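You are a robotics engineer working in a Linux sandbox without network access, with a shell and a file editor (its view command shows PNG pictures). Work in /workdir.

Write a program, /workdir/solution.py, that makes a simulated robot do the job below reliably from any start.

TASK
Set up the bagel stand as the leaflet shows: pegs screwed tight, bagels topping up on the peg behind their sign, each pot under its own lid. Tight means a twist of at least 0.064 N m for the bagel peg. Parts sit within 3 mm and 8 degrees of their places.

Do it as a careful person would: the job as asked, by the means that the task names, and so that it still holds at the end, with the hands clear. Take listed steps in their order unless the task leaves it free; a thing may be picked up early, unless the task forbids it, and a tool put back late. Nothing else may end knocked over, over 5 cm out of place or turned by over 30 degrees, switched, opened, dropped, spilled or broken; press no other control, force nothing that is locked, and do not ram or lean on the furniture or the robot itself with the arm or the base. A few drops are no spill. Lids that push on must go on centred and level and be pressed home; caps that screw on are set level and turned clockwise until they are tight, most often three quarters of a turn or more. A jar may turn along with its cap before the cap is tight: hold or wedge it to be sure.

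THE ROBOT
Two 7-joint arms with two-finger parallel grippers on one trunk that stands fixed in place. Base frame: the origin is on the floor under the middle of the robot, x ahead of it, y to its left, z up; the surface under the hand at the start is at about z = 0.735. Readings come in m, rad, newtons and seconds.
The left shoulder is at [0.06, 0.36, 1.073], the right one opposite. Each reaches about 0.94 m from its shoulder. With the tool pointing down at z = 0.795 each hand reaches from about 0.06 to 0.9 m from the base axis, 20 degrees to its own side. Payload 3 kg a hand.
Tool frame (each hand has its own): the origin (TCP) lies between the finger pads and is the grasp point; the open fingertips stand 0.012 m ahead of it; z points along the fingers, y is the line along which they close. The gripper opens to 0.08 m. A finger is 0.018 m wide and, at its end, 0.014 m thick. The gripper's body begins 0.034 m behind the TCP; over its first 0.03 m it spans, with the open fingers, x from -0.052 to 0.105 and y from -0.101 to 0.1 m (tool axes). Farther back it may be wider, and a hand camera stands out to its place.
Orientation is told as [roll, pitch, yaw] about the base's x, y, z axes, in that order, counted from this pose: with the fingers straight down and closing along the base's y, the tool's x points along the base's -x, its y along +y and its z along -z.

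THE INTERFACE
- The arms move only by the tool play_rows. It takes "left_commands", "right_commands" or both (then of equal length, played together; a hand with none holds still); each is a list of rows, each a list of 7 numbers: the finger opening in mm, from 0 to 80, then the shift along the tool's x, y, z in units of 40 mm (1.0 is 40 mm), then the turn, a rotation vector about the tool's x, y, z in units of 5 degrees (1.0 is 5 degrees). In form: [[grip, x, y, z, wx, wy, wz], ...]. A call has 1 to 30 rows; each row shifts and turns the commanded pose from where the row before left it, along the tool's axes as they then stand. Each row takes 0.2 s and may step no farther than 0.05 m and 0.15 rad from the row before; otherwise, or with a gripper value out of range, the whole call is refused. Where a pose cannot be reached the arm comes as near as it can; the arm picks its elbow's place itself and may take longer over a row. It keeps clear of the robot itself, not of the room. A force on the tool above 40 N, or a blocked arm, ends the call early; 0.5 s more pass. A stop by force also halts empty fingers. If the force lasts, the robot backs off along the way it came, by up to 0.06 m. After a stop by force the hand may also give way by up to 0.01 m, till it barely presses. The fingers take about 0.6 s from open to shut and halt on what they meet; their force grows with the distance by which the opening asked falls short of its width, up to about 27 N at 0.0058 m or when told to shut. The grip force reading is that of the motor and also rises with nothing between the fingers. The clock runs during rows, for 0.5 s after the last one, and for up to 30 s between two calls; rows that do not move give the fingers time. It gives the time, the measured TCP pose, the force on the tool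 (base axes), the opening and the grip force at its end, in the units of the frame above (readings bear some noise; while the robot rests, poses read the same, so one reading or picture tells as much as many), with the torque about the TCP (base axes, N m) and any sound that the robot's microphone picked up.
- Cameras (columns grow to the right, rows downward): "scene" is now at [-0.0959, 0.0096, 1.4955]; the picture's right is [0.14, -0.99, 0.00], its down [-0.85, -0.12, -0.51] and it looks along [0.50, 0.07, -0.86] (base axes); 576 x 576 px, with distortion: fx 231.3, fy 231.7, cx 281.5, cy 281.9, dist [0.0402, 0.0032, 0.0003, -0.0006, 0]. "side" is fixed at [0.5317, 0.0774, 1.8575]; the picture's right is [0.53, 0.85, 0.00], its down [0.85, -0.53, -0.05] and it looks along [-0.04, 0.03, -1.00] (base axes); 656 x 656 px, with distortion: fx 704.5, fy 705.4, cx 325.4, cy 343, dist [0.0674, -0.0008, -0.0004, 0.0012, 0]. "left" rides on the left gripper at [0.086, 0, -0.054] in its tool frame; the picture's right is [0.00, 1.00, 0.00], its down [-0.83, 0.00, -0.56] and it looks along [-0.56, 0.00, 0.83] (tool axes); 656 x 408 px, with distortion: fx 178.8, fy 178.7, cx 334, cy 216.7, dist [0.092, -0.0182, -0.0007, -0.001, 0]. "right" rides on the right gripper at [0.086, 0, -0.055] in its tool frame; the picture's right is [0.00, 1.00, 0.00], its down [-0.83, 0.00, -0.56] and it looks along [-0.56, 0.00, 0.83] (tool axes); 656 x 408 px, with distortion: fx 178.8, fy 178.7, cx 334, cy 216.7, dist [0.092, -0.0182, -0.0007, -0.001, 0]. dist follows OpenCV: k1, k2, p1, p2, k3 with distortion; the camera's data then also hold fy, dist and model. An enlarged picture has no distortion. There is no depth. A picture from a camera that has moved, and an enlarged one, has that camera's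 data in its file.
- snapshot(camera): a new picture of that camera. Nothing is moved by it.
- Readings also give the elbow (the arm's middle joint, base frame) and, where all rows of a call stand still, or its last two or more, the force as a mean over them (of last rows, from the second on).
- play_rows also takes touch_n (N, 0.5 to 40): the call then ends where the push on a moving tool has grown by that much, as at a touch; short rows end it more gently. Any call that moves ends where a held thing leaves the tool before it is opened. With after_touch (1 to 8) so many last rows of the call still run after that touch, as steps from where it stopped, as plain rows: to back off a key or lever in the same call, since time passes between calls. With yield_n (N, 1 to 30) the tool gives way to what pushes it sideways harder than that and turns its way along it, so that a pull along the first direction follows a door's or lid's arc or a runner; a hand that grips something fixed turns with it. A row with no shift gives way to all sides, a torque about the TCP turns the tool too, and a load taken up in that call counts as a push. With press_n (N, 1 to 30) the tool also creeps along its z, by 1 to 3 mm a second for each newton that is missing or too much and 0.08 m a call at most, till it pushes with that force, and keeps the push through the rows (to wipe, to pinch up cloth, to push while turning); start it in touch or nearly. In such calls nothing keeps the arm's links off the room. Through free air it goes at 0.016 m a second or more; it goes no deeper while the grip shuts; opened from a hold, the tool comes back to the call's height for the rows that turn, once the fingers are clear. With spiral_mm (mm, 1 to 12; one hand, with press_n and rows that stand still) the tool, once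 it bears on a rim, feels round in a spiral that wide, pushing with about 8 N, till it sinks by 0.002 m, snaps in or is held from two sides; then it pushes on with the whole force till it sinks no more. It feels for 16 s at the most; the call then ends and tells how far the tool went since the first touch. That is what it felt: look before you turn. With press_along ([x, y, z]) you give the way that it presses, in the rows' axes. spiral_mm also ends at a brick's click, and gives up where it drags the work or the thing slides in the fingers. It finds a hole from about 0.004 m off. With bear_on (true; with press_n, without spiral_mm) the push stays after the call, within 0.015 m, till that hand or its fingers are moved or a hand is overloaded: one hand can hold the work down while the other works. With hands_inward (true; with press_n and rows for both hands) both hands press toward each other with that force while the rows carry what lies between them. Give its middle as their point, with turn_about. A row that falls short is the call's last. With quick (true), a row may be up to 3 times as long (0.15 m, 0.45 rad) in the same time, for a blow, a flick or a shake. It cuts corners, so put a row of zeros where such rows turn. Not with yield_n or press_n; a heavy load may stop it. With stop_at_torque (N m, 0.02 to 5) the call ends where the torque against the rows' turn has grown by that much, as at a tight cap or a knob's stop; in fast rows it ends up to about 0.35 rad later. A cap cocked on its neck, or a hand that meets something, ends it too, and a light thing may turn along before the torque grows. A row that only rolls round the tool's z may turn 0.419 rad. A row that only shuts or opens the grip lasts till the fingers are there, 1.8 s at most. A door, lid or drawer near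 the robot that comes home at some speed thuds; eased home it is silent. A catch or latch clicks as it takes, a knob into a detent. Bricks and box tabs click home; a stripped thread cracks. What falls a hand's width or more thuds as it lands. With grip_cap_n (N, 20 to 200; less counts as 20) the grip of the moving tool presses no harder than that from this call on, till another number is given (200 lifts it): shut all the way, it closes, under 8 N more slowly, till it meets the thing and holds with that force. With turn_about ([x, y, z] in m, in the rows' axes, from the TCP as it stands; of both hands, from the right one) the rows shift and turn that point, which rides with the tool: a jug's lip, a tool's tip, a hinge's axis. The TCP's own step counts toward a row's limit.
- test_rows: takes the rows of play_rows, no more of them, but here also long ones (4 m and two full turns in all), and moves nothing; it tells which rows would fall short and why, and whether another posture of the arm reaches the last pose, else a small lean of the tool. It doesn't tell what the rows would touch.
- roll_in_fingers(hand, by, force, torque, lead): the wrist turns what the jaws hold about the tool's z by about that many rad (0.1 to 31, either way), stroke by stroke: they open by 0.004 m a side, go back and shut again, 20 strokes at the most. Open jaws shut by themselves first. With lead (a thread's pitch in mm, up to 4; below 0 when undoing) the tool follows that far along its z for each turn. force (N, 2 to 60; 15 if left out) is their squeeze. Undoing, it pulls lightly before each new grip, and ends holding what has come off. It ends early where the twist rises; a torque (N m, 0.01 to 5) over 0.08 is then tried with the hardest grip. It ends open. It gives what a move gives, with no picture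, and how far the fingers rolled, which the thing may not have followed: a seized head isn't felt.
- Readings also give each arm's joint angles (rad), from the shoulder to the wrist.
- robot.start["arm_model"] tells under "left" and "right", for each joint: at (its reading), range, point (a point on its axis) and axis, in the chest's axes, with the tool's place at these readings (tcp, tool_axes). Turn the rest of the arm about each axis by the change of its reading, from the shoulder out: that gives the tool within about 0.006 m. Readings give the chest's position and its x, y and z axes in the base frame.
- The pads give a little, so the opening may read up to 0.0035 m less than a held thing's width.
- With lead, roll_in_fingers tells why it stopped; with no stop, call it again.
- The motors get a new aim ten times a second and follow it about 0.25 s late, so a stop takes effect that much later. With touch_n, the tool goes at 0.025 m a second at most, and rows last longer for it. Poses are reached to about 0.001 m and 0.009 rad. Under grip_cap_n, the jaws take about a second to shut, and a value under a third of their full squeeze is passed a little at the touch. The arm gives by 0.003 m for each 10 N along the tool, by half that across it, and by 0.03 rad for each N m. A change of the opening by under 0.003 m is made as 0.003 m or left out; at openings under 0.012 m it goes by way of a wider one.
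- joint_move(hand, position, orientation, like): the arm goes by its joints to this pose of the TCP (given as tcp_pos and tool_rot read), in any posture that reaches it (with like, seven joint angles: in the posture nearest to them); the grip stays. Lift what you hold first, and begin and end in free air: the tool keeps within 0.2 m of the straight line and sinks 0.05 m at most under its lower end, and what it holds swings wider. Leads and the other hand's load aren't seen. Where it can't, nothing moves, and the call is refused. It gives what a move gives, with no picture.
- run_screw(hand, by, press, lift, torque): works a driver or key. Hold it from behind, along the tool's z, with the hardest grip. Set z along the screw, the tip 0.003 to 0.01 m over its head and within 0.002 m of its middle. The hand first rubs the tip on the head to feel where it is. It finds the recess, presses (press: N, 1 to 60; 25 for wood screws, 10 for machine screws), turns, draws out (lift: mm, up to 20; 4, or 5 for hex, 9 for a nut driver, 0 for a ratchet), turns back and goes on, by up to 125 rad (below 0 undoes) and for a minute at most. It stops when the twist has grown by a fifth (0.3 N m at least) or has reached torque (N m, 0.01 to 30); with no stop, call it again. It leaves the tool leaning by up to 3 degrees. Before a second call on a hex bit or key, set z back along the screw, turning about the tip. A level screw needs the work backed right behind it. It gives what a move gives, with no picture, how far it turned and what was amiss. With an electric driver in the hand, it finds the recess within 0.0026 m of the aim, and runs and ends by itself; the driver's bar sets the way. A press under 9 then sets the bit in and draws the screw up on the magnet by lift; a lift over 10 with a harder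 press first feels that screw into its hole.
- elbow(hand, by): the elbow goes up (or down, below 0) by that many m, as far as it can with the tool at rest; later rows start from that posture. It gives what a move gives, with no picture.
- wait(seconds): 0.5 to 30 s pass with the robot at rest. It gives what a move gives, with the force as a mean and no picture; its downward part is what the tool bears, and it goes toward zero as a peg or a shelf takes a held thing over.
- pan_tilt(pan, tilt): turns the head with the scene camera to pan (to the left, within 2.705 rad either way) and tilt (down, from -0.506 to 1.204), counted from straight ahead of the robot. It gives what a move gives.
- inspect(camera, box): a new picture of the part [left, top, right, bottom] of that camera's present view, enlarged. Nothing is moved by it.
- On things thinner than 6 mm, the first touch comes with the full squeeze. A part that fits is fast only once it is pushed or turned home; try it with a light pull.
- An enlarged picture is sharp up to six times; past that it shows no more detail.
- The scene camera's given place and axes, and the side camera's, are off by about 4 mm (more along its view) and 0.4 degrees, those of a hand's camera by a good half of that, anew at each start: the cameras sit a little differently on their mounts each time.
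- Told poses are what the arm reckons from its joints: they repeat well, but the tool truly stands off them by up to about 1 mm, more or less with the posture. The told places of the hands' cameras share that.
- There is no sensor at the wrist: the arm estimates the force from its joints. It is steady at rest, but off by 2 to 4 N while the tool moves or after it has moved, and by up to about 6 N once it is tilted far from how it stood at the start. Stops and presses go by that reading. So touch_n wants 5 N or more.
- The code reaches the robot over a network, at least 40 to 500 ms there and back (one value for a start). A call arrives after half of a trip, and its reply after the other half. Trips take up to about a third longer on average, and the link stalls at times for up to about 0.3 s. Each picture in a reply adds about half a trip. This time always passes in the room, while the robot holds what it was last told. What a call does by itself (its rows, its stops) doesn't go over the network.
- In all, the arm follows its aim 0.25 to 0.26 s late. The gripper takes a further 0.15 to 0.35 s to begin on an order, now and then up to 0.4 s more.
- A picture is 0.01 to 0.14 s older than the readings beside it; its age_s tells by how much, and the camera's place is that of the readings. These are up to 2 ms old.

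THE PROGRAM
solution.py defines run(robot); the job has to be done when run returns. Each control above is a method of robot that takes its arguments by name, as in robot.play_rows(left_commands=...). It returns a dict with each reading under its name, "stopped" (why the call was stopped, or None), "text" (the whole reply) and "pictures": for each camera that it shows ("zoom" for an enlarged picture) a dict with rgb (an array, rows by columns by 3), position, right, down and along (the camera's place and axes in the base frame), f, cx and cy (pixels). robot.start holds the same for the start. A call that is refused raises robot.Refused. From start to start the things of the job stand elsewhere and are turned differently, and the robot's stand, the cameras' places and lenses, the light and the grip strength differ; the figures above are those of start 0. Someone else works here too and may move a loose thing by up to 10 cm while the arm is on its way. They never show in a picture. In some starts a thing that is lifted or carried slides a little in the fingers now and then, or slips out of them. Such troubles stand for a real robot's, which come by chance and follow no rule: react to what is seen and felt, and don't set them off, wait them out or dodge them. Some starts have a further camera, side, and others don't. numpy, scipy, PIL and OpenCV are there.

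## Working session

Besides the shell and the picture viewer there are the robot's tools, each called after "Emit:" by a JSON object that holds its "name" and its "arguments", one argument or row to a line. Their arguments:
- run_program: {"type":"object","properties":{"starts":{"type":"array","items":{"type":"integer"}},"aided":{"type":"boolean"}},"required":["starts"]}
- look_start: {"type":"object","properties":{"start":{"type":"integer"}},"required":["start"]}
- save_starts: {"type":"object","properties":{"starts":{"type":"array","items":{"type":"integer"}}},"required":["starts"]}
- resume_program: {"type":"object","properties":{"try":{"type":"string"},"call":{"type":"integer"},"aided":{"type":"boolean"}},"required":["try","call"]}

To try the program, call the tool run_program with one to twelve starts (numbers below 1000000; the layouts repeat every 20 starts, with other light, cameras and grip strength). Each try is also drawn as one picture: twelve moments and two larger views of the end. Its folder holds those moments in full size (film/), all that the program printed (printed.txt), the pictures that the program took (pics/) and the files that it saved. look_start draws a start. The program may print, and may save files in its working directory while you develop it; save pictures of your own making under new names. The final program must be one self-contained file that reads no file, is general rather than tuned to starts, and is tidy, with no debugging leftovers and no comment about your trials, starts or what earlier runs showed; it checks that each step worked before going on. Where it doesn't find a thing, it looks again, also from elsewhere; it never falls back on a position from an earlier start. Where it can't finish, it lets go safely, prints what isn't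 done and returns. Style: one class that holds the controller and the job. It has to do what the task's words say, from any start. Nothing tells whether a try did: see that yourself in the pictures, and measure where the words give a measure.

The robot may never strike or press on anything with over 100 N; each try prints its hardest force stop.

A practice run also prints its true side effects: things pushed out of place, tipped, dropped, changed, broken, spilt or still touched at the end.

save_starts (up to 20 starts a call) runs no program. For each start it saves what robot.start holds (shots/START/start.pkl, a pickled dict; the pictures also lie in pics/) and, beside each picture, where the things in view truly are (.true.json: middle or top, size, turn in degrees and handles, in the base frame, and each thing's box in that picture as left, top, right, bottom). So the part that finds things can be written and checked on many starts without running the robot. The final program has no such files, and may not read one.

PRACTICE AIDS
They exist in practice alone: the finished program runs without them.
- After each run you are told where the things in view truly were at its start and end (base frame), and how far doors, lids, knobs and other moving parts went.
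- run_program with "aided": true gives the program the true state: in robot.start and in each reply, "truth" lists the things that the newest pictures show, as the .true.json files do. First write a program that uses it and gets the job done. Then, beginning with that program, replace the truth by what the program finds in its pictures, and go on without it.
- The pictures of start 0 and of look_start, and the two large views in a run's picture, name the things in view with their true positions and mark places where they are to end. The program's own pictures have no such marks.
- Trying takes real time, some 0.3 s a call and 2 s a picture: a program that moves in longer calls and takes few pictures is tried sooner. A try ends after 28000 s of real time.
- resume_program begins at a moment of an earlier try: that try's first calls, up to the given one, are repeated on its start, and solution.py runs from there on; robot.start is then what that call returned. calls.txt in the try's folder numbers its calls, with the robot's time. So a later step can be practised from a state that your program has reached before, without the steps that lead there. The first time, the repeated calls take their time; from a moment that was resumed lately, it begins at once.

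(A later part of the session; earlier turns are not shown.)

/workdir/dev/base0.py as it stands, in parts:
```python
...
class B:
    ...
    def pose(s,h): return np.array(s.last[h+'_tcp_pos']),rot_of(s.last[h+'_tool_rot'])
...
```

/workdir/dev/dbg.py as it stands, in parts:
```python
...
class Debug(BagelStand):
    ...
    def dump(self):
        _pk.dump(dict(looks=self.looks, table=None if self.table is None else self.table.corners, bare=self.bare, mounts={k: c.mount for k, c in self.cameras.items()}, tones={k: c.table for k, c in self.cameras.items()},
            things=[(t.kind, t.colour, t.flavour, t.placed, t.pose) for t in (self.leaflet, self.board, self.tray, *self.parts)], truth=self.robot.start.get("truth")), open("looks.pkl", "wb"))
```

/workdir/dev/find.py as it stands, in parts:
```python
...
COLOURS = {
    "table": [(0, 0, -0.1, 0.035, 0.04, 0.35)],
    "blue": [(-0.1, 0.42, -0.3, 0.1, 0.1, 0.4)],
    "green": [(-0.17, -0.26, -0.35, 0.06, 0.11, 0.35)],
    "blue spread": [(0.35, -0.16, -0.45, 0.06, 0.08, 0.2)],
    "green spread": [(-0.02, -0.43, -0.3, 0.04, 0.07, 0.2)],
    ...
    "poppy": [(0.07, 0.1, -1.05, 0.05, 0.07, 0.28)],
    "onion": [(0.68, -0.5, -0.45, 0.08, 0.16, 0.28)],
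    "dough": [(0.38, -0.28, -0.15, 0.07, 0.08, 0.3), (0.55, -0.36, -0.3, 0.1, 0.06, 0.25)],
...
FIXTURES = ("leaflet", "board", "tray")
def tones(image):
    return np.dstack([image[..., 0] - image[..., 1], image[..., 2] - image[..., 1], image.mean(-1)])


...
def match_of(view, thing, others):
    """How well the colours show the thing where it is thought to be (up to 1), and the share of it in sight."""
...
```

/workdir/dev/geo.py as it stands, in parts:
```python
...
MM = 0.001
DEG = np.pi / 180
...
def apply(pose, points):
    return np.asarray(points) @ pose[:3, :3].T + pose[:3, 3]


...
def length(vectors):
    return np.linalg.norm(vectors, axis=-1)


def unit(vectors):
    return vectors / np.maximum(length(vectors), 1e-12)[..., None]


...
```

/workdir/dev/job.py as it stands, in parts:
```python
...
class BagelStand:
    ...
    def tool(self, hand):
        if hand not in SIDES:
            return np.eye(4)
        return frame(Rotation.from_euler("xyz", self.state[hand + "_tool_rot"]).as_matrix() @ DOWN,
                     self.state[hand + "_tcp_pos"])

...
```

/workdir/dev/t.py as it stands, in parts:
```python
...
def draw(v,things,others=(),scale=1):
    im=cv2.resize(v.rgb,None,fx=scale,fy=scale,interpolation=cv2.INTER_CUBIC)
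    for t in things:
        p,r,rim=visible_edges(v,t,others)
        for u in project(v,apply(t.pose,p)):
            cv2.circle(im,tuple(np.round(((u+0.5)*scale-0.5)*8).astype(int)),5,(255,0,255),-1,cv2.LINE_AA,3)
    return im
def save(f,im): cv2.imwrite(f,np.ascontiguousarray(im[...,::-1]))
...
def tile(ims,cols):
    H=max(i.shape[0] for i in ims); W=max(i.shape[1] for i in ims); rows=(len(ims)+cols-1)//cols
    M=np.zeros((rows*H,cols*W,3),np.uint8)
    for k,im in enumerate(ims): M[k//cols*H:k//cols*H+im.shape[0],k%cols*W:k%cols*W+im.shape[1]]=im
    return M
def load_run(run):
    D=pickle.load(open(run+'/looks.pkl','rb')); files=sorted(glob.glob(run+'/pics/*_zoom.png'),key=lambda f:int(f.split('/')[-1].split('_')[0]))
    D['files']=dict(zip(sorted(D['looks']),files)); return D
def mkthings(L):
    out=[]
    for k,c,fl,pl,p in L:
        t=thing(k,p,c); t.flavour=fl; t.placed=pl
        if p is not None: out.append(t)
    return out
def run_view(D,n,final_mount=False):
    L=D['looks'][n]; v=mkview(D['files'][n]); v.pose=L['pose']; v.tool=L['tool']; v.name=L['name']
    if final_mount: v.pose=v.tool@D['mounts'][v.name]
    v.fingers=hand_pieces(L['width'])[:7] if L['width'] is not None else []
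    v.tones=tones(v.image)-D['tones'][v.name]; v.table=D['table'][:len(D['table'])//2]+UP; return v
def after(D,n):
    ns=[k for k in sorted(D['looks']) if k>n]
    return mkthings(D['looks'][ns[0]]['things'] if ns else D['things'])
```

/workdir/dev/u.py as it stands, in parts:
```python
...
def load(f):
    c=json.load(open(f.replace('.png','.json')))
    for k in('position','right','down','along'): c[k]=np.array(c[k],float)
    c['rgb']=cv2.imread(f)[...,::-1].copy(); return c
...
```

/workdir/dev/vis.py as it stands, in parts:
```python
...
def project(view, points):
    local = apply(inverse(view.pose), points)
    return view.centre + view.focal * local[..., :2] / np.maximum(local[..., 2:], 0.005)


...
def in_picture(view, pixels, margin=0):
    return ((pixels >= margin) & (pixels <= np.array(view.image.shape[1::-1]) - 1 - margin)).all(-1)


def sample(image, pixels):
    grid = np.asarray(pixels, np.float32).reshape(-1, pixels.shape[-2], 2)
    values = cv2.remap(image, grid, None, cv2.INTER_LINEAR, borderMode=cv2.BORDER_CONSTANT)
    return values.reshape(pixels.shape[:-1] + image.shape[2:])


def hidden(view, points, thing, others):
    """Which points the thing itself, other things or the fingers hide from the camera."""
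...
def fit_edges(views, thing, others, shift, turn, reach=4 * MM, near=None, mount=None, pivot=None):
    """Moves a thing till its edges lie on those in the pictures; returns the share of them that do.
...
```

```bash
cd /workdir; for r in runs/015_start7 runs/015_start113; do echo $r; grep -E "roll \[|placed|pressed" $r/log.txt | cut -c1-130; grep -E "entry|seated" $r/log.txt | paste - - | awk '{$1="";print}' | cut -c1-150 | awk 'NR<=6 || NR%6==0'; done
```

```text
runs/015_start7
43 t=118 roll [0.4184 0.0943 0.8421] 12 5
44 t=154 roll [0.4183 0.0944 0.8417] 6.91 5
45 t=166 roll [0.418 0.0942 0.8417] 0.035 2
51 t=175 placed beech peg 0.969 0.929 1 [0.1469 -0.0046 0.0621] [-0.0115 0.0246 0.0069]
74 t=248 roll [0.453 0.1877 0.8425] 12 5
75 t=283 roll [0.4534 0.1879 0.8425] 6.74 5
76 t=294 roll [0.4536 0.1882 0.8424] 0.017 2
82 t=303 placed beech peg 0.987 0.943 1 [0.1724 -0.1237 -0.0463] [-0.0519 0.0031 -0.0627]
106 t=379 roll [0.4882 0.2816 0.8436] 12 5
107 t=413 roll [0.4867 0.2808 0.8423] 6.84 4
108 t=425 roll [0.4868 0.2809 0.8424] 0.035 2
114 t=433 placed beech peg 0.987 0.836 1 [0.0398 -0.015 0.1427] [-0.1011 0.0132 0.0776]
452 t=784 placed sesame sign 1 0.684 1 [-0.1 -1.6 1.6] [-0.2383 -0.024 0.3601]
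671 t=1013 placed poppy sign 0.955 -0.313 1 [-0.5 -1 1.4] [-0.3638 0.5088 -0.4025]
968 t=1331 placed blue pot 0.811 0.327 1 [0.85 -0.6268 -0.4436] [-0.1755 -0.6648 -0.1733]
991 t=1360 placed green pot 0.795 0.231 1 [0.5388 -0.173 -0.7136] [-0.1895 -0.6574 -0.1146]
1014 t=1387 pressed -0.1 [-3.1 -2.5 14]
1017 t=1391 placed blue lid 0.818 0.994 0.124 [0.9 -0.7 -1.3] [-0.4786 -0.3842 0.033]
1040 t=1420 pressed -0.3 [-1.5 -2.3 14.6]
1043 t=1423 placed green lid 0.87 0.969 0.109 [0.1799 -0.1462 -1.181] [-0.1763 0.0543 0.0349]
 t=69 entry [0.9 0.3 10.6] [0.1722 0.1743 -0.054] 42 t=70 seated True [0.1 -0.1 3.4] [1 0.8 0.2]
 t=199 entry [0.5 -0.5 11.5] [0.0657 -0.1214 -0.0218] 73 t=200 seated True [-0.4 -0.1 3] [1.4 -1.6 0]
 t=330 entry [0 0.3 11.8] [0.1209 -0.0775 -0.048] 105 t=332 seated True [0 -0.4 3] [0.6 -0.3 1.2]
 t=771 entry [1.1 0.3 13.6] [-0.0183 0.4439 0.1672] 440 t=773 seated True [0.7 -0.4 9.1] [1 -1.2 0.7]
 t=779 entry [0.1 -0.3 13.3] [-0.1315 -0.2212 -0.2072] 449 t=781 seated True [0.5 0.2 2.4] [0.5 -0.3 1.3]
 t=808 entry [0 0.2 13.1] [0.1622 0.2508 -0.1989] 474 t=810 seated True [-0.2 0.4 8.6] [0.4 0.2 0.8]
 t=887 entry [0.3 0.3 12.9] [0.2318 -0.1018 0.0762] 552 t=889 seated True [-0.8 0.3 8.7] [-0.2 -0.5 1]
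 t=985 entry [-0.2 -0 12.3] [-0.1448 0.1539 -0.0471] 641 t=986 seated True [0.1 -0 9] [1.1 -0.6 1.2]
 t=1162 entry [-0.2 0.5 12.7] [0.1924 -0.0491 0.2646] 817 t=1163 seated True [-0 0 9.7] [0.6 -1.3 -0.4]
 t=1265 entry [-0 0 13.3] [-0.1578 0.0603 0.0615] 909 t=1266 seated True [-0.2 0.5 9.4] [0.2 -1.2 0.2]
 t=1384 entry [-0 0.1 8.7] [-0.0007 0.0104 -0.0389] 1013 t=1385 seated False [0.1 0.3 -1.4] [0.2 -0.1 0.4]
runs/015_start113
123 t=248 roll [0.5893 0.1722 0.8412] 12 5
124 t=292 roll [0.5883 0.1717 0.8403] 6.72 6
125 t=304 roll [0.588 0.1715 0.8405] 0.035 2
131 t=315 placed beech peg 0.975 0.951 1 [-0.1268 0.0533 0.3364] [0.2295 0.456 -0.0406]
151 t=393 roll [0.4908 0.1904 0.8408] 12 5
152 t=430 roll [0.4901 0.1894 0.8392] 6.56 5
153 t=442 roll [0.4899 0.1893 0.8392] 0.017 2
159 t=452 placed beech peg 0.956 0.941 1 [0.1798 -0.0379 0.436] [0.1294 0.4273 0.1084]
1151 t=1764 placed blue pot 0.781 0.423 1 [-0.7335 -0.9394 -0.3369] [-0.1564 0.6328 0.1113]
1181 t=1807 placed green pot 0.797 0.333 1 [-0.5722 -0.065 -0.3615] [-0.4807 0.5345 -0.0252]
1201 t=1840 pressed -0.1 [-4.8 1.4 14]
1204 t=1844 placed blue lid 0.723 0.982 0.138 [-0.3673 0.0502 -0.0641] [0.9075 0.4118 -0.0041]
1227 t=1881 pressed -0.1 [-5.5 -0.1 15.3]
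1230 t=1884 placed green lid 0.825 0.977 0.133 [-1.121 0.4345 -0.3725] [0.6792 0.5002 -0.0349]
 t=197 entry [0.3 0.1 9.2] [0.2183 0.147 0.0867] 122 t=199 seated True [-0.3 -0.4 2.6] [-0.8 -1.6 -0.2]
 t=342 entry [-0.3 -0.1 10.6] [0.0888 0.1285 -0.0218] 150 t=344 seated True [-0.5 0.1 2.9] [0.6 -0.2 0.1]
 t=1042 entry [0.4 0.7 13.2] [-0.4176 0.0817 0.3368] 586 t=1044 seated True [-0.2 -0.5 9] [-0.7 -1.1 0]
 t=1054 entry [-0.5 0.6 13.3] [-0.1729 0.2374 -0.2601] 596 t=1055 seated True [-0 0.3 8.8] [-1.3 -0.6 0.5]
 t=1065 entry [-0.2 0.5 13] [-0.0735 -0.283 0.2169] 606 t=1067 seated True [-0.1 -0.2 9] [0.8 -1.3 0.9]
 t=1073 entry [-0.1 0.3 13.1] [-0.3155 0.1603 0.1631] 613 t=1075 seated True [0 0.2 8.9] [0.9 -2 -0.2]
 t=1200 entry [0.2 0.1 13] [0.0712 0.4154 -0.1873] 704 t=1201 seated True [0.1 0.4 9.1] [0 -0.1 0.9]
 t=1301 entry [0.2 0 13.3] [0.1848 -0.0471 -0.0792] 782 t=1303 seated True [0.5 0 5.6] [2 -1.3 1.2]
 t=1422 entry [-0.2 -0 13.5] [-0.1301 0.1051 -0.0862] 869 t=1424 seated True [-0.3 0.3 9.2] [-0.3 -1 1.7]
 t=1836 entry [-0.1 -0.1 9.3] [-0.4999 -0.1414 0.098] 1200 t=1837 seated False [0.1416 0.4968 -0.9661] [-2.5 1.2 2]
```

```bash
cd /workdir; grep -h BEYOND runs/015*/log.txt | grep -v "other arm" | cut -c1-220 | head -5; grep -v -E "locate|BEYOND" runs/015_start112/log.txt | grep -B3 -A2 "slid in" | cut -c1-150 | head -40;  grep -v -E "BEYOND" runs/015_start113/log.txt | awk '/STEP 14/{c++} c==1' | cut -c1-150 | head -14; grep -B4 -A4 -E "REPORT.*(slipped|held thing)" runs/015_start107/log.txt | cut -c1-150
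```

```text
1045 t=1540 BEYOND left [0.6185 -0.049 0.7678] left hand would fall short: row 10, 11, 12 (row 10: joint 1 at its end (1 is at the shoulder); short by 0.019 m and 0.052 rad; no clear posture reache
419 t=741 BEYOND left [0.5966 -0.0652 0.7686] left hand would fall short: row 10, 11, 12 (row 10: joint 1 at its end (1 is at the shoulder); short by 0.038 m and 0.017 rad; no clear posture reache
424 t=749 BEYOND left [0.5966 -0.0652 0.7686] left hand would fall short: row 10, 11, 12 (row 10: joint 1 at its end (1 is at the shoulder); short by 0.021 m and 0.07 rad; no clear posture reaches
487 t=822 BEYOND left [0.5972 -0.0639 0.7696] left hand would fall short: row 11, 12 (row 11: joint 1 at its end (1 is at the shoulder); short by 0.077 m and 0.035 rad; no clear posture reaches th
373 t=760 BEYOND left [0.7325 0.045 0.7682] left hand would fall short: row 10, 11, 12 (row 10: joint 1 at its end (1 is at the shoulder); short by 0.048 m and 0.017 rad; no clear posture reache
536 t=892 load 1 -0.435 [-0.2772 0.1106 0.5432] [-0.0506 -0.2826 -0.3589]
536 t=892 board 1 [0.25 -0.4467 0.0119] -0.0187
540 t=896 load 0 0 [-0.2772 0.1106 0.5432] [-0.0506 -0.2826 -0.3589]
540 t=896 REPORT poppy sign: it slid in the fingers
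543 t=905 load 1 0.775 0.818 [-0.4 0.1 3.1] [0.1205 -0.3479 -0.1551]
547 t=912 STEP 13 poppy sign
--
559 t=925 grip 49.3 22.1 [0.4035 -0.3703 -0.066]
561 t=926 load 1 0.797 0.811 [-0.2024 -0.2888 0.2706] [0.5138 -0.3017 0.375]
564 t=935 load 0 -0.1 -0.0903 [-0.2024 -0.2888 0.2706] [0.5138 -0.3017 0.375]
564 t=935 REPORT poppy sign: it slid in the fingers
567 t=944 load 1 0.797 0.823 [-0.3503 -0.3577 0.36] [0.3321 -0.1766 0.0709]
568 t=947 play_rows STOPPED stopped in row 2 (right hand): the force on the tool changed by as much as was asked; the  
--
586 t=972 load 1 -0.503 [-0.2 0.3 1.8] [-0.3593 -0.5702 -0.3186]
586 t=972 board 0.954 [0.1149 0.0078 0.2333] -0.0438
590 t=977 load 0 0 [-0.2 0.3 1.8] [-0.3593 -0.5702 -0.3186]
590 t=977 REPORT poppy sign: it slid in the fingers
593 t=986 load 1 0.741 0.832 [-0.3 0.3 1.7] [-0.1091 -0.5087 -0.1715]
594 t=989 play_rows STOPPED stopped in row 2 (right hand): the force on the tool changed by as much as was asked; the  
--
620 t=1026 play_rows STOPPED stopped in row 3 (right hand): the force on the tool changed by as much as was asked; the  
620 t=1026 seated True [-0.3 -0.6 9] [-0.8 0.8 -1.4]
622 t=1026 load 0 -0.854 [0.1591 -0.164 0.2181] [0.2979 -0.1683 -0.4874]
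622 t=1026 REPORT poppy sign: it slid in the fingers
625 t=1036 load 1 0.774 0.839 [0.2258 -0.1724 0.1422] [0.1945 0.0665 -0.3303]
626 t=1039 play_rows STOPPED stopped in row 2 (right hand): the force on the tool changed by as much as was asked; the  
896 t=1462 STEP 14 onion sign
898 t=1462 plan left -4.22 via None pick [0.6319 0.025 0.7681] 71.3 12 put [0.5015 0.2496 0.7832] -46.7
902 t=1476 locate sign onion 0.547 0.976 [0.6325 0.0232 0.7347]
907 t=1483 plan left -3.24 via None pick [0.6325 0.0232 0.7679] 70.4 12 put [0.5015 0.2496 0.7832] -46.7
909 t=1484 locate sign onion 0.573 1 [0.6327 0.0232 0.7347]
914 t=1491 plan left -3.22 via None pick [0.6327 0.0232 0.7679] 70.1 12 put [0.5015 0.2496 0.7832] -46.7
916 t=1492 locate sign onion 0.598 0.867 [0.6323 0.0231 0.7347]
921 t=1499 plan left -3.22 via None pick [0.6323 0.0231 0.7679] 70 12 put [0.5015 0.2496 0.7832] -46.7
923 t=1500 locate sign onion 0.539 0.94 [0.6326 0.0231 0.7347]
928 t=1507 plan left -3.21 via None pick [0.6326 0.0231 0.7679] 70.3 12 put [0.5015 0.2496 0.7832] -46.7
930 t=1508 locate sign onion 0.547 1 [0.6328 0.0234 0.7347]
930 t=1508 locate sign onion 0.55 0.988 [0.6328 0.0234 0.7347]
935 t=1515 REPORT onion sign: it could not be taken
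30 t=58 locate peg beech 0.825 0.962 [0.7069 -0.0335 0.7346]
32 t=62 grip 12.3 29.9 [0.4784 0.106 0.2954]
34 t=63 load 0.975 0.574 0.776 [0.2061 0.5278 -0.0867] [-0.0346 -0.2233 -0.0829]
35 t=66 play_rows STOPPED stopped in row 4 (right hand): the held thing left the tool; the commanded pose is now the 
35 t=66 REPORT beech peg: the right hand was stopped: stopped in row 4 (right hand): the held thing left the tool; the commanded pose is now the measu
37 t=68 STEP 0 beech peg
39 t=68 plan right -0.207 via None pick [0.6472 0.0093 0.816] -102 -0 put [0.4185 0.0956 0.8408] -103
41 t=70 locate peg beech 0.417 0.919 [0.6824 -0.0139 0.7349]
41 t=70 locate peg beech 0.772 0.919 [0.6824 -0.0139 0.7349]
--
1074 t=1572 plan right -8.31 via [0.644 0.001] pick [0.6187 -0.0492 0.7671] -104 -0 put [0.644 0.001 0.767] -107
1076 t=1578 locate sign onion 0.695 0.765 [0.6179 -0.0485 0.7348]
1080 t=1584 locate sign onion 0.33 0.98 [0.6185 -0.0491 0.7344]
1082 t=1588 grip 49.4 31.2 [-0.0686 0.1653 -0.1013]
1084 t=1589 REPORT onion sign: it slipped out of the fingers
1086 t=1592 STEP 15 blue pot
1088 t=1592 plan right -0.358 via None pick [0.4494 -0.2049 0.7641] -97.2 1.02e-11 put [0.5426 0.1012 0.783] -109
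1090 t=1596 locate lid green 0.553 0.845 [0.3706 -0.1713 0.735]
1090 t=1596 locate pot blue 0.663 0.824 [0.4496 -0.2044 0.7351]
```

```bash
cd /workdir; cat > dev/t13.py <<'EOF'
exec(open('/workdir/dev/t.py').read())
def show(run,n,kind,scale=1.5):
    D=load_run(run); v=run_view(D,n); T=after(D,n); T0=mkthings(D['looks'][n]['things'])
    b=[t for t in T if t.kind=='board'][0]
    p=min([t for t in T0 if t.kind==kind],key=lambda t:length(t.pose[:3,3]-v.tool[:3,3]))
    return draw(v,[b,p],[t for t in T0 if t.kind not in('tray',)],scale)
if __name__=='__main__':
    save('v/a.png',tile([show('runs/'+r,n,k) for r,n,k in eval(sys.argv[1])],2))
EOF
grep -v -E "locate|BEYOND" runs/015_start7/log.txt | awk '$1>=430 && $1<=452' | cut -c1-150; python dev/t13.py "[('015_start7',435,'sign'),('015_start7',446,'sign'),('015_start112',540,'sign'),('015_start112',536,'sign')]" 2>&1 | tail -3
```

```text
431 t=762 load 0.89 0.682 0.946 [-0.2255 0.1505 -0.8973] [-0.5864 -0.3945 -0.3615]
433 t=766 load 1 0.688 0.896 [-0.5359 0.2919 -0.8327] [-0.3771 -0.034 -0.1839]
433 t=766 board 0.989 [-0.7494 0.0123 0.0175] 0.0105
436 t=768 load 1 0.767 0.913 [-0.5997 0.3219 -0.7087] [-0.3003 -0.3934 -0.4353]
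436 t=768 board 1 [-0.1276 0.145 -0.121] 0.0242
439 t=771 entry [1.1 0.3 13.6] [-0.0183 0.4439 0.1672]
440 t=773 play_rows STOPPED stopped in row 3 (right hand): the force on the tool changed by as much as was asked; the  
440 t=773 seated True [0.7 -0.4 9.1] [1 -1.2 0.7]
442 t=774 load 1 0.7 0.89 [-0.7924 0.3649 -0.765] [-0.2582 0.3043 -0.0411]
442 t=774 board 1 [0.0992 -0.175 -0.0485] 0.0268
446 t=777 load 1 0.784 0.893 [-0.8451 0.3884 -0.6409] [-0.2856 0.148 -0.0519]
446 t=777 board 1 [0.0543 0.061 -0.0878] -0.0169
448 t=779 entry [0.1 -0.3 13.3] [-0.1315 -0.2212 -0.2072]
449 t=781 play_rows STOPPED stopped in row 4 (right hand): the force on the tool changed by as much as was asked; the  
449 t=781 seated True [0.5 0.2 2.4] [0.5 -0.3 1.3]
452 t=784 board 0.948 [-0.2897 0.1796 0.2052] -0.422
452 t=784 placed sesame sign 1 0.684 1 [-0.1 -1.6 1.6] [-0.2383 -0.024 0.3601]
452 t=784 STEP 13 poppy sign
                       ~~~~~~~~^^^^^
  File "<string>", line 53, in run_view
KeyError: 435
```

```bash
cd /workdir; python dev/t13.py "[('015_start7',436,'sign'),('015_start7',452,'sign'),('015_start112',540,'sign'),('015_start112',536,'sign')]" 2>&1 | tail -3
```

```text
  return _methods._mean(a, axis=axis, dtype=dtype,
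numpy/_core/_methods.py:136: RuntimeWarning: invalid value encountered in divide
  ret = um.true_divide(
```

View /workdir/v/a.png

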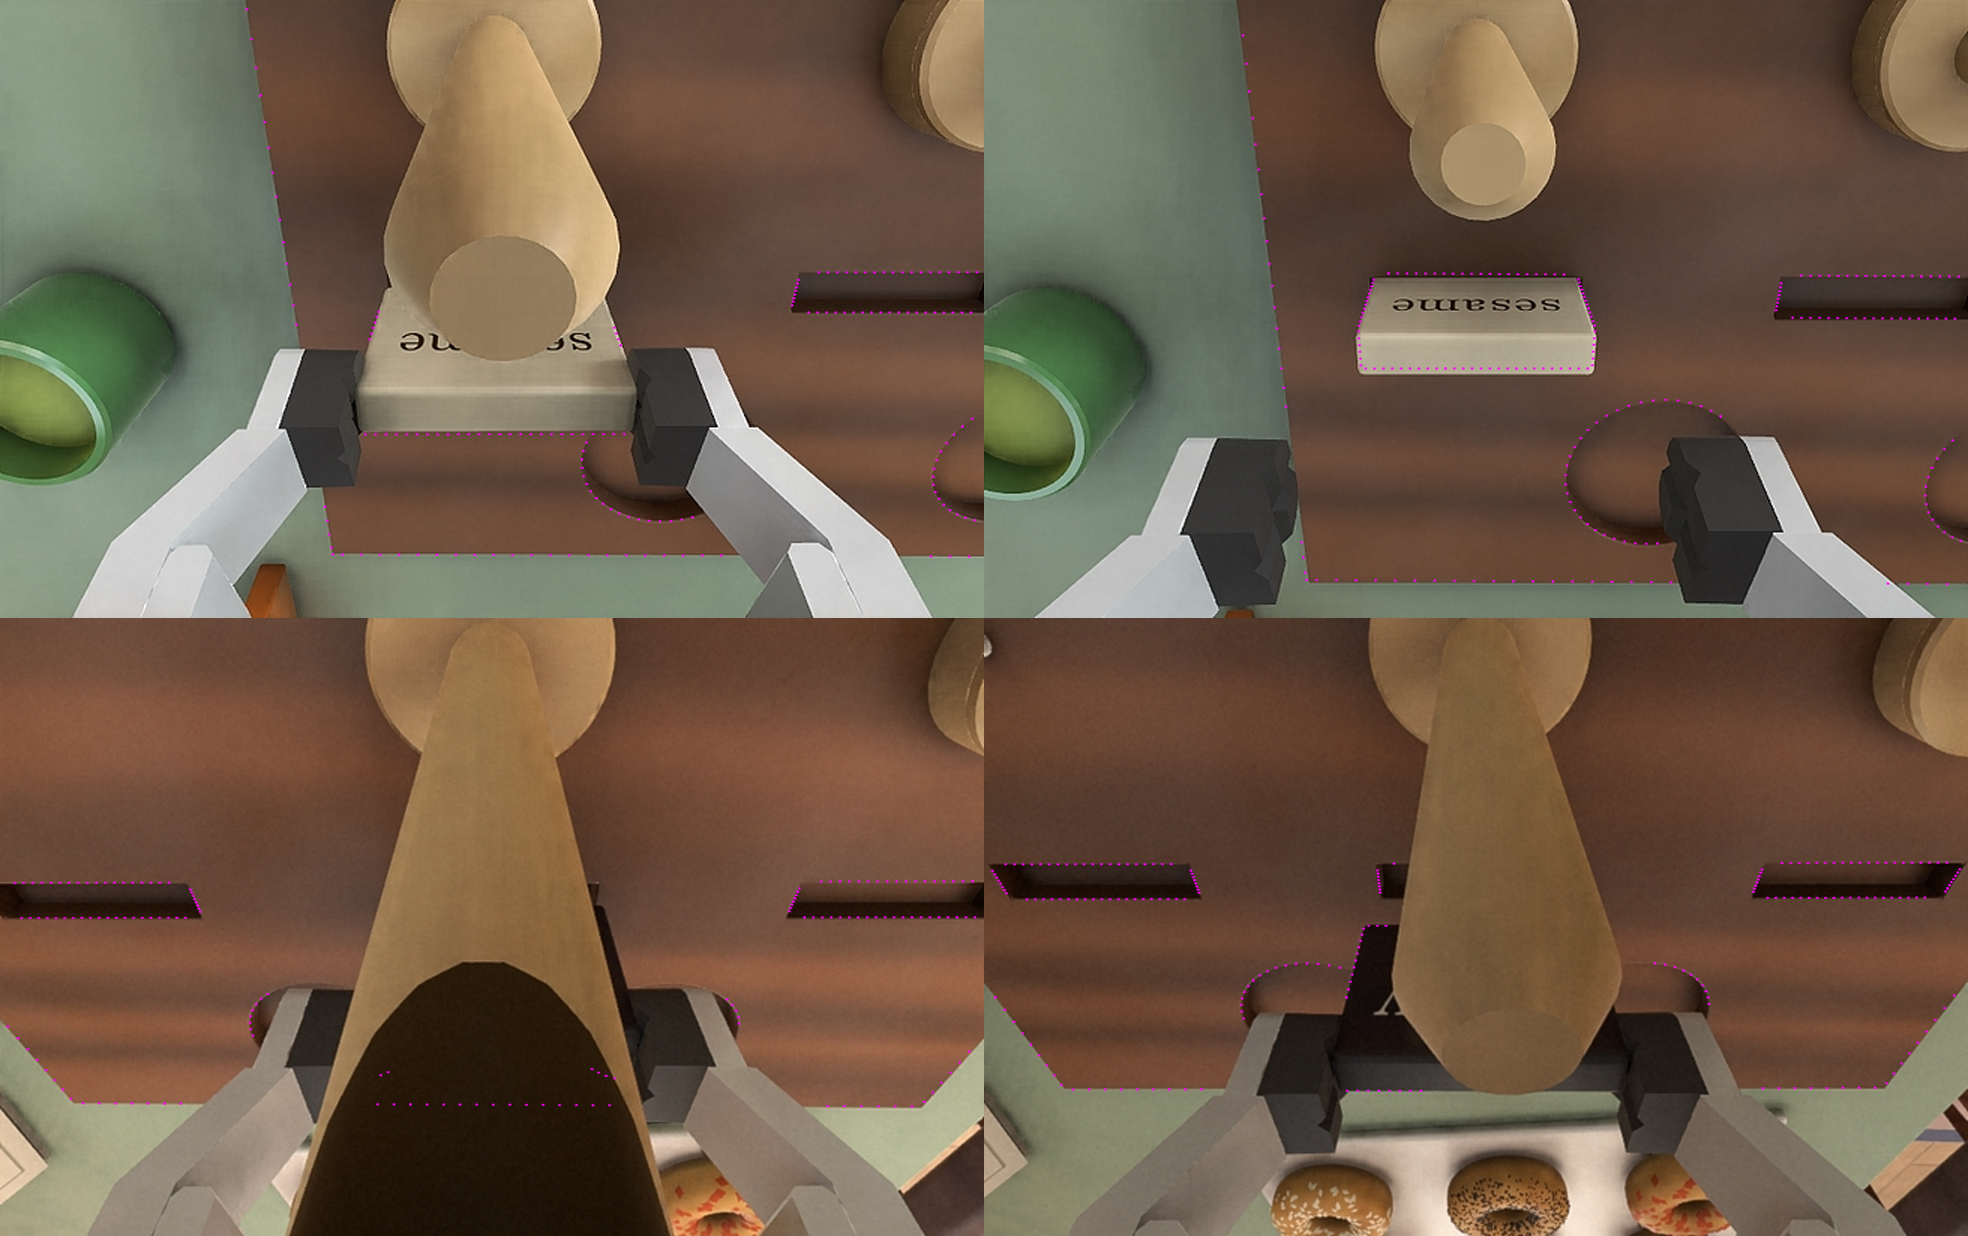

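```bash
cd /workdir; python - <<'EOF'
import pickle, numpy as np
np.set_printoptions(precision=3,suppress=True,linewidth=200)
s=pickle.load(open('shots/0/start.pkl','rb'))
for h in ('left','right'):
    m=s['arm_model'][h]
    print(h, [k for k in m] if isinstance(m,dict) else len(m))
    for j in m['joints']: print(j)
    print({k:v for k,v in m.items() if k!='joints'})
EOF
grep -h BEYOND runs/015*/log.txt | grep -v "other arm" | cut -c1-130 | awk '{print $4,$5,$6,$7,$14,$15,$16,$17,$18,$19,$20,$21,$22}' | sort | uniq -c | sort -rn | head
```

```text
left ['at', 'range', 'point', 'axis', 'slides', 'tcp', 'tool_axes']
      2 left [0.7325 0.045 0.7682] 10, 11, 12 (row 10: joint 1 at its
      2 left [0.5966 -0.0652 0.7686] 10, 11, 12 (row 10: joint 1 at its
      1 left [0.6185 -0.049 0.7678] 10, 11, 12 (row 10: joint 1 at its
      1 left [0.5972 -0.0639 0.7696] 11, 12 (row 11: joint 1 at its endTraceback (most recent call last):
  File "<stdin>", line 7, in <module>
KeyError: 'joints'
```

```bash
cd /workdir; python - <<'EOF'
import pickle, numpy as np
np.set_printoptions(precision=3,suppress=True,linewidth=200)
s=pickle.load(open('shots/0/start.pkl','rb'))
for h in ('left','right'):
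    m=s['arm_model'][h]
    print(np.c_[m['at'],m['range'],m['point'],m['axis']], m['tcp'], m['tool_axes'])
EOF
grep -h BEYOND runs/015*/log.txt | grep -v "other arm" | wc -l;  grep -B3 -A2 "BEYOND.*joint 1" runs/015_start113/log.txt | cut -c1-200 | head -12
```

```text
[[ 0.177 -2.862  2.862  0.06   0.36   0.     0.     0.    -1.   ]
 [ 0.201 -1.728  1.728  0.06   0.36   0.     0.176  0.984  0.   ]
 [ 0.084 -2.862  2.862  0.122  0.349  0.31  -0.196  0.035 -0.98 ]
 [ 1.917  0.105  3.037  0.2    0.328  0.293  0.256  0.967 -0.017]
 [-0.02  -2.862  2.862  0.558  0.231  0.164 -0.824  0.227  0.52 ]
 [ 1.025 -0.576  3.124  0.558  0.231  0.164  0.266  0.964  0.   ]
 [ 0.269 -3.648  2.077  0.643  0.207  0.057  0.    -0.     1.   ]] [0.643, 0.2074, -0.0428] [[-1.0, -0.0001, 0.0002], [-0.0001, 1.0, 0.0002], [-0.0002, 0.0002, -1.0]]
[[ 0.158 -2.862  2.862  0.06  -0.36   0.     0.     0.     1.   ]
 [-0.107 -1.728  1.728  0.06  -0.36   0.    -0.158  0.988  0.   ]
 [ 0.095 -2.862  2.862  0.027 -0.365  0.314 -0.105 -0.017  0.994]
 [ 2.386  0.105  3.037  0.106 -0.345  0.323 -0.25   0.968 -0.01 ]
 [ 0.013 -2.862  2.862  0.441 -0.26   0.136  0.737  0.183 -0.651]
 [ 0.862 -0.576  3.124  0.441 -0.26   0.136 -0.241  0.97   0.   ]
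 [ 0.243 -3.648  2.077  0.526 -0.239  0.029  0.     0.    -1.   ]] [0.5263, -0.239, -0.0714] [[-1.0, -0.0007, 0.0], [-0.0007, 1.0, 0.0], [0.0, 0.0, -1.0]]
6
371 t=752 BEYOND left [0.7325 0.045 0.7687] left hand would fall short: row 10, 11, 12 (row 10: the arm would meet the other arm; short by 0.067 m and 0.087 rad; no clear posture reaches the las
371 t=752 REPORT sesame sign: no hand can bring it to its place
372 t=760 STEP 12 sesame sign
373 t=760 BEYOND left [0.7325 0.045 0.7682] left hand would fall short: row 10, 11, 12 (row 10: joint 1 at its end (1 is at the shoulder); short by 0.048 m and 0.017 rad; no clear posture reache
374 t=760 BEYOND left [0.7325 0.045 0.7682] left hand would fall short: row 10, 11, 12 (row 10: joint 1 at its end (1 is at the shoulder); short by 0.039 m and 0.105 rad; no clear posture reache
375 t=760 BEYOND left [0.7325 0.045 0.7687] left hand would fall short: row 9, 10, 11, 12 (row 9: the arm would meet the other arm; short by 0.111 m and 0.052 rad; no clear posture reaches the l
377 t=760 plan right -9.78 via [0.7345 -0.0004] pick [0.7325 0.045 0.7682] 25.8 12 put [0.7345 -0.0004 0.7682] -106
```

```bash
cd /workdir; cat > dev/t14.py <<'EOF'
exec(open('/workdir/dev/t.py').read())
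col=sys.argv[1]; kind=sys.argv[2]; ims=[]; 
for run in sys.argv[3:]:
    D=load_run(run); cnt=0
    for n in sorted(D['looks']):
        if D['looks'][n]['name']=='scene': continue
        T=after(D,n); c=[t for t in T if t.kind==kind and t.colour==col]
        if not c: continue
        t=c[0]; L=D['looks'][n]
        if length(t.pose[:3,3]-L['tool'][:3,3])>0.12: continue
        v=run_view(D,n); sh=t.shape
        P=apply(t.pose,sh.faces[sh.spots]); N=sh.normals[sh.spots]@t.pose[:3,:3].T
        ok=((unit(v.pose[:3,3]-P)*N).sum(1)>0.2)&in_picture(v,project(v,P),2); ok[ok]=~hidden(v,P[ok],t,T)
        if ok.sum()<50: continue
        s=fit_edges([v],t,[o for o in T if o is not t],[1*MM]*3,[0,0,1*DEG],2*MM)
        if s<0.8: continue
        cnt+=1
        if cnt%4!=1 or cnt>13: continue
        F=sample(v.tones,project(v,P)[None])[0]; top=N[:,2]>0.7
        print(run[-3:],n,'m %.2f'%match_of(v,t,T)[0],'top',np.median(F[ok&top],0),'side',*np.percentile(F[ok&~top],[25,50,75],axis=0))
EOF
python dev/t14.py onion sign runs/015*  2>&1 | cut -c1-150
```

```text
107 906 m 0.00 top [ 0.685 -0.495 -0.337] side [ 0.654 -0.659 -0.604] [ 0.686 -0.531 -0.544] [ 0.729 -0.463 -0.492]
107 992 m -0.75 top [ 0.665 -0.4   -0.339] side [ 0.578 -0.533 -0.872] [ 0.612 -0.482 -0.798] [ 0.64  -0.418 -0.756]
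112 401 m -0.99 top [ 0.463 -0.093  0.143] side [ 0.569 -0.502 -0.936] [ 0.599 -0.474 -0.852] [ 0.613 -0.406 -0.768]
112 741 m 0.00 top [ 0.669 -0.429 -0.239] side [ 0.483 -0.375 -0.693] [ 0.507 -0.336 -0.614] [ 0.543 -0.304 -0.575]
112 892 m -0.08 top [ 0.71  -0.462 -0.375] side [ 0.706 -0.891 -1.173] [ 0.727 -0.756 -1.106] [ 0.743 -0.625 -1.061]
112 928 m 0.58 top [ 0.701 -0.469 -0.293] side [ 0.67  -0.926 -1.017] [ 0.726 -0.886 -0.992] [ 0.741 -0.474 -0.97 ]
113 444 m -0.99 top [ 0.621 -0.267 -0.205] side [ 0.588 -0.578 -1.011] [ 0.612 -0.48  -0.904] [ 0.631 -0.369 -0.824]
113 913 m 0.00 top [ 0.712 -0.482 -0.53 ] side [ 0.658 -1.066 -1.031] [ 0.685 -0.779 -0.968] [ 0.71  -0.646 -0.855]
113 927 m 0.00 top [ 0.705 -0.482 -0.46 ] side [ 0.648 -1.136 -0.957] [ 0.689 -0.778 -0.897] [ 0.711 -0.64  -0.78 ]
113 944 m 0.00 top [ 0.713 -0.476 -0.455] side [ 0.635 -0.996 -0.956] [ 0.673 -0.704 -0.893] [ 0.705 -0.588 -0.767]
rt7 684 m -0.94 top [ 0.682 -0.491 -0.309] side [ 0.644 -0.624 -0.614] [ 0.678 -0.503 -0.55 ] [ 0.705 -0.472 -0.517]
rt7 786 m 0.00 top [ 0.68  -0.442 -0.307] side [ 0.59  -0.617 -0.841] [ 0.642 -0.561 -0.749] [ 0.666 -0.466 -0.698]
```

```bash
cd /workdir; sed -i 's/"onion": \[(0.68, -0.5, -0.45, 0.08, 0.16, 0.28)\]/"onion": [(0.68, -0.5, -0.45, 0.08, 0.16, 0.28), (0.66, -0.72, -0.95, 0.07, 0.22, 0.22)]/' dev/find.py; cat > dev/t15.py <<'EOF'
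exec(open('/workdir/dev/t.py').read())
import collections
S=collections.defaultdict(list)
for run in sys.argv[1:]:
    D=load_run(run); seen=collections.Counter()
    for n in sorted(D['looks'])[4:]:
        L=D['looks'][n]
        if L['name']=='scene' or n not in D['files']: continue
        T=after(D,n); v=None
        for t in T:
            if t.kind in FIXTURES or length(t.pose[:3,3]-L['tool'][:3,3])>0.2: continue
            key=(t.kind,t.colour,bool(t.placed)); seen[key]+=1
            if seen[key]%3!=1 or seen[key]>40: continue
            v=v or run_view(D,n); sh=t.shape; oth=[o for o in T if o is not t]
            P=apply(t.pose,sh.faces[sh.spots]); N=sh.normals[sh.spots]@t.pose[:3,:3].T
            ok=((unit(v.pose[:3,3]-P)*N).sum(1)>0.3)&in_picture(v,project(v,P),2); ok[ok]=~hidden(v,P[ok],t,oth)
            if ok.sum()<70 or fit_edges([v],t,oth,[1*MM]*3,[0,0,1*DEG],2*MM)<0.75: continue
            F=sample(v.tones,project(v,P)[None])[0]
            for paint in (0,1):
                m=ok&(sh.paints[sh.spots]==paint)
                if m.sum()>8: S[t.colour+(' spread' if paint else '')].append((run[-3:],n,t.kind,F[m]))
pickle.dump(dict(S),open('v/tones.pkl','wb'))
EOF
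cat > dev/t16.py <<'EOF'
exec(open('/workdir/dev/t.py').read())
S=pickle.load(open('v/tones.pkl','rb'))
for c,L in S.items():
    m=np.array(COLOURS[c]); lk=lambda F:1/(1+(np.min([(((F-a[:3])/a[3:])**2).sum(-1) for a in m],0)/7)**3)
    sc=np.array([lk(F).mean() for *_,F in L]); A=np.vstack([F for *_,F in L]); bad=A[lk(A)<0.5]
    print(c,len(L),np.percentile(sc,[0,10,50]),'bad',*np.percentile(bad,[15,50,85],axis=0) if len(bad) else '')
    for i in np.argsort(sc)[:2]:
        if sc[i]<0.6: F=L[i][3]; print('    ',L[i][:3],'%.2f'%sc[i],*np.percentile(F,[20,50,80],axis=0))
EOF
python dev/t15.py runs/015* runs/007_start10[0-5] 2>/dev/null; python dev/t16.py
```

```text
beech 35 [0.716 0.792 0.914] bad [ 0.174 -0.233 -0.755] [ 0.231 -0.177 -0.618] [ 0.307 -0.085 -0.263]
onion 8 [0.592 0.766 0.903] bad [ 0.403 -0.311 -1.018] [ 0.456 -0.253 -0.649] [ 0.503 -0.193 -0.388]
     ('112', 460, 'sign') 0.59 [ 0.454 -0.39  -0.745] [ 0.512 -0.306 -0.504] [ 0.655 -0.24  -0.126]
blue 9 [0.828 0.864 0.954] bad [-0.457  0.558 -0.937] [-0.395  0.58  -0.677] [-0.369  0.621 -0.385]
blue spread 6 [0.845 0.847 0.859] bad [ 0.089 -0.173 -1.03 ] [ 0.254  0.018 -0.954] [ 0.325  0.246 -0.472]
sesame 39 [0.621 0.738 0.877] bad [ 0.205 -0.112 -0.616] [ 0.222 -0.079 -0.448] [ 0.243 -0.042 -0.281]
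green 22 [0.758 0.763 0.822] bad [-0.38  -0.445 -0.885] [-0.334 -0.361 -0.511] [-0.134  0.042  0.098]
green spread 6 [0.778 0.785 0.875] bad [-0.164 -0.424 -0.911] [-0.09  -0.273 -0.299] [-0.017 -0.112 -0.063]
poppy 26 [0.062 0.15  0.284] bad [ 0.213  0.001 -1.682] [ 0.295  0.103 -1.428] [ 0.4    0.17  -1.017]
     ('rt7', 524, 'sign') 0.06 [ 0.264 -0.012 -1.365] [ 0.292  0.086 -1.279] [ 0.366  0.176 -0.916]
     ('107', 659, 'sign') 0.14 [ 0.21   0.058 -1.515] [ 0.285  0.125 -1.406] [ 0.314  0.153 -1.083]
dough 2 [0.664 0.677 0.726] bad [ 0.104 -0.343 -0.664] [ 0.222  0.045 -0.319] [0.836 0.145 0.084]
```

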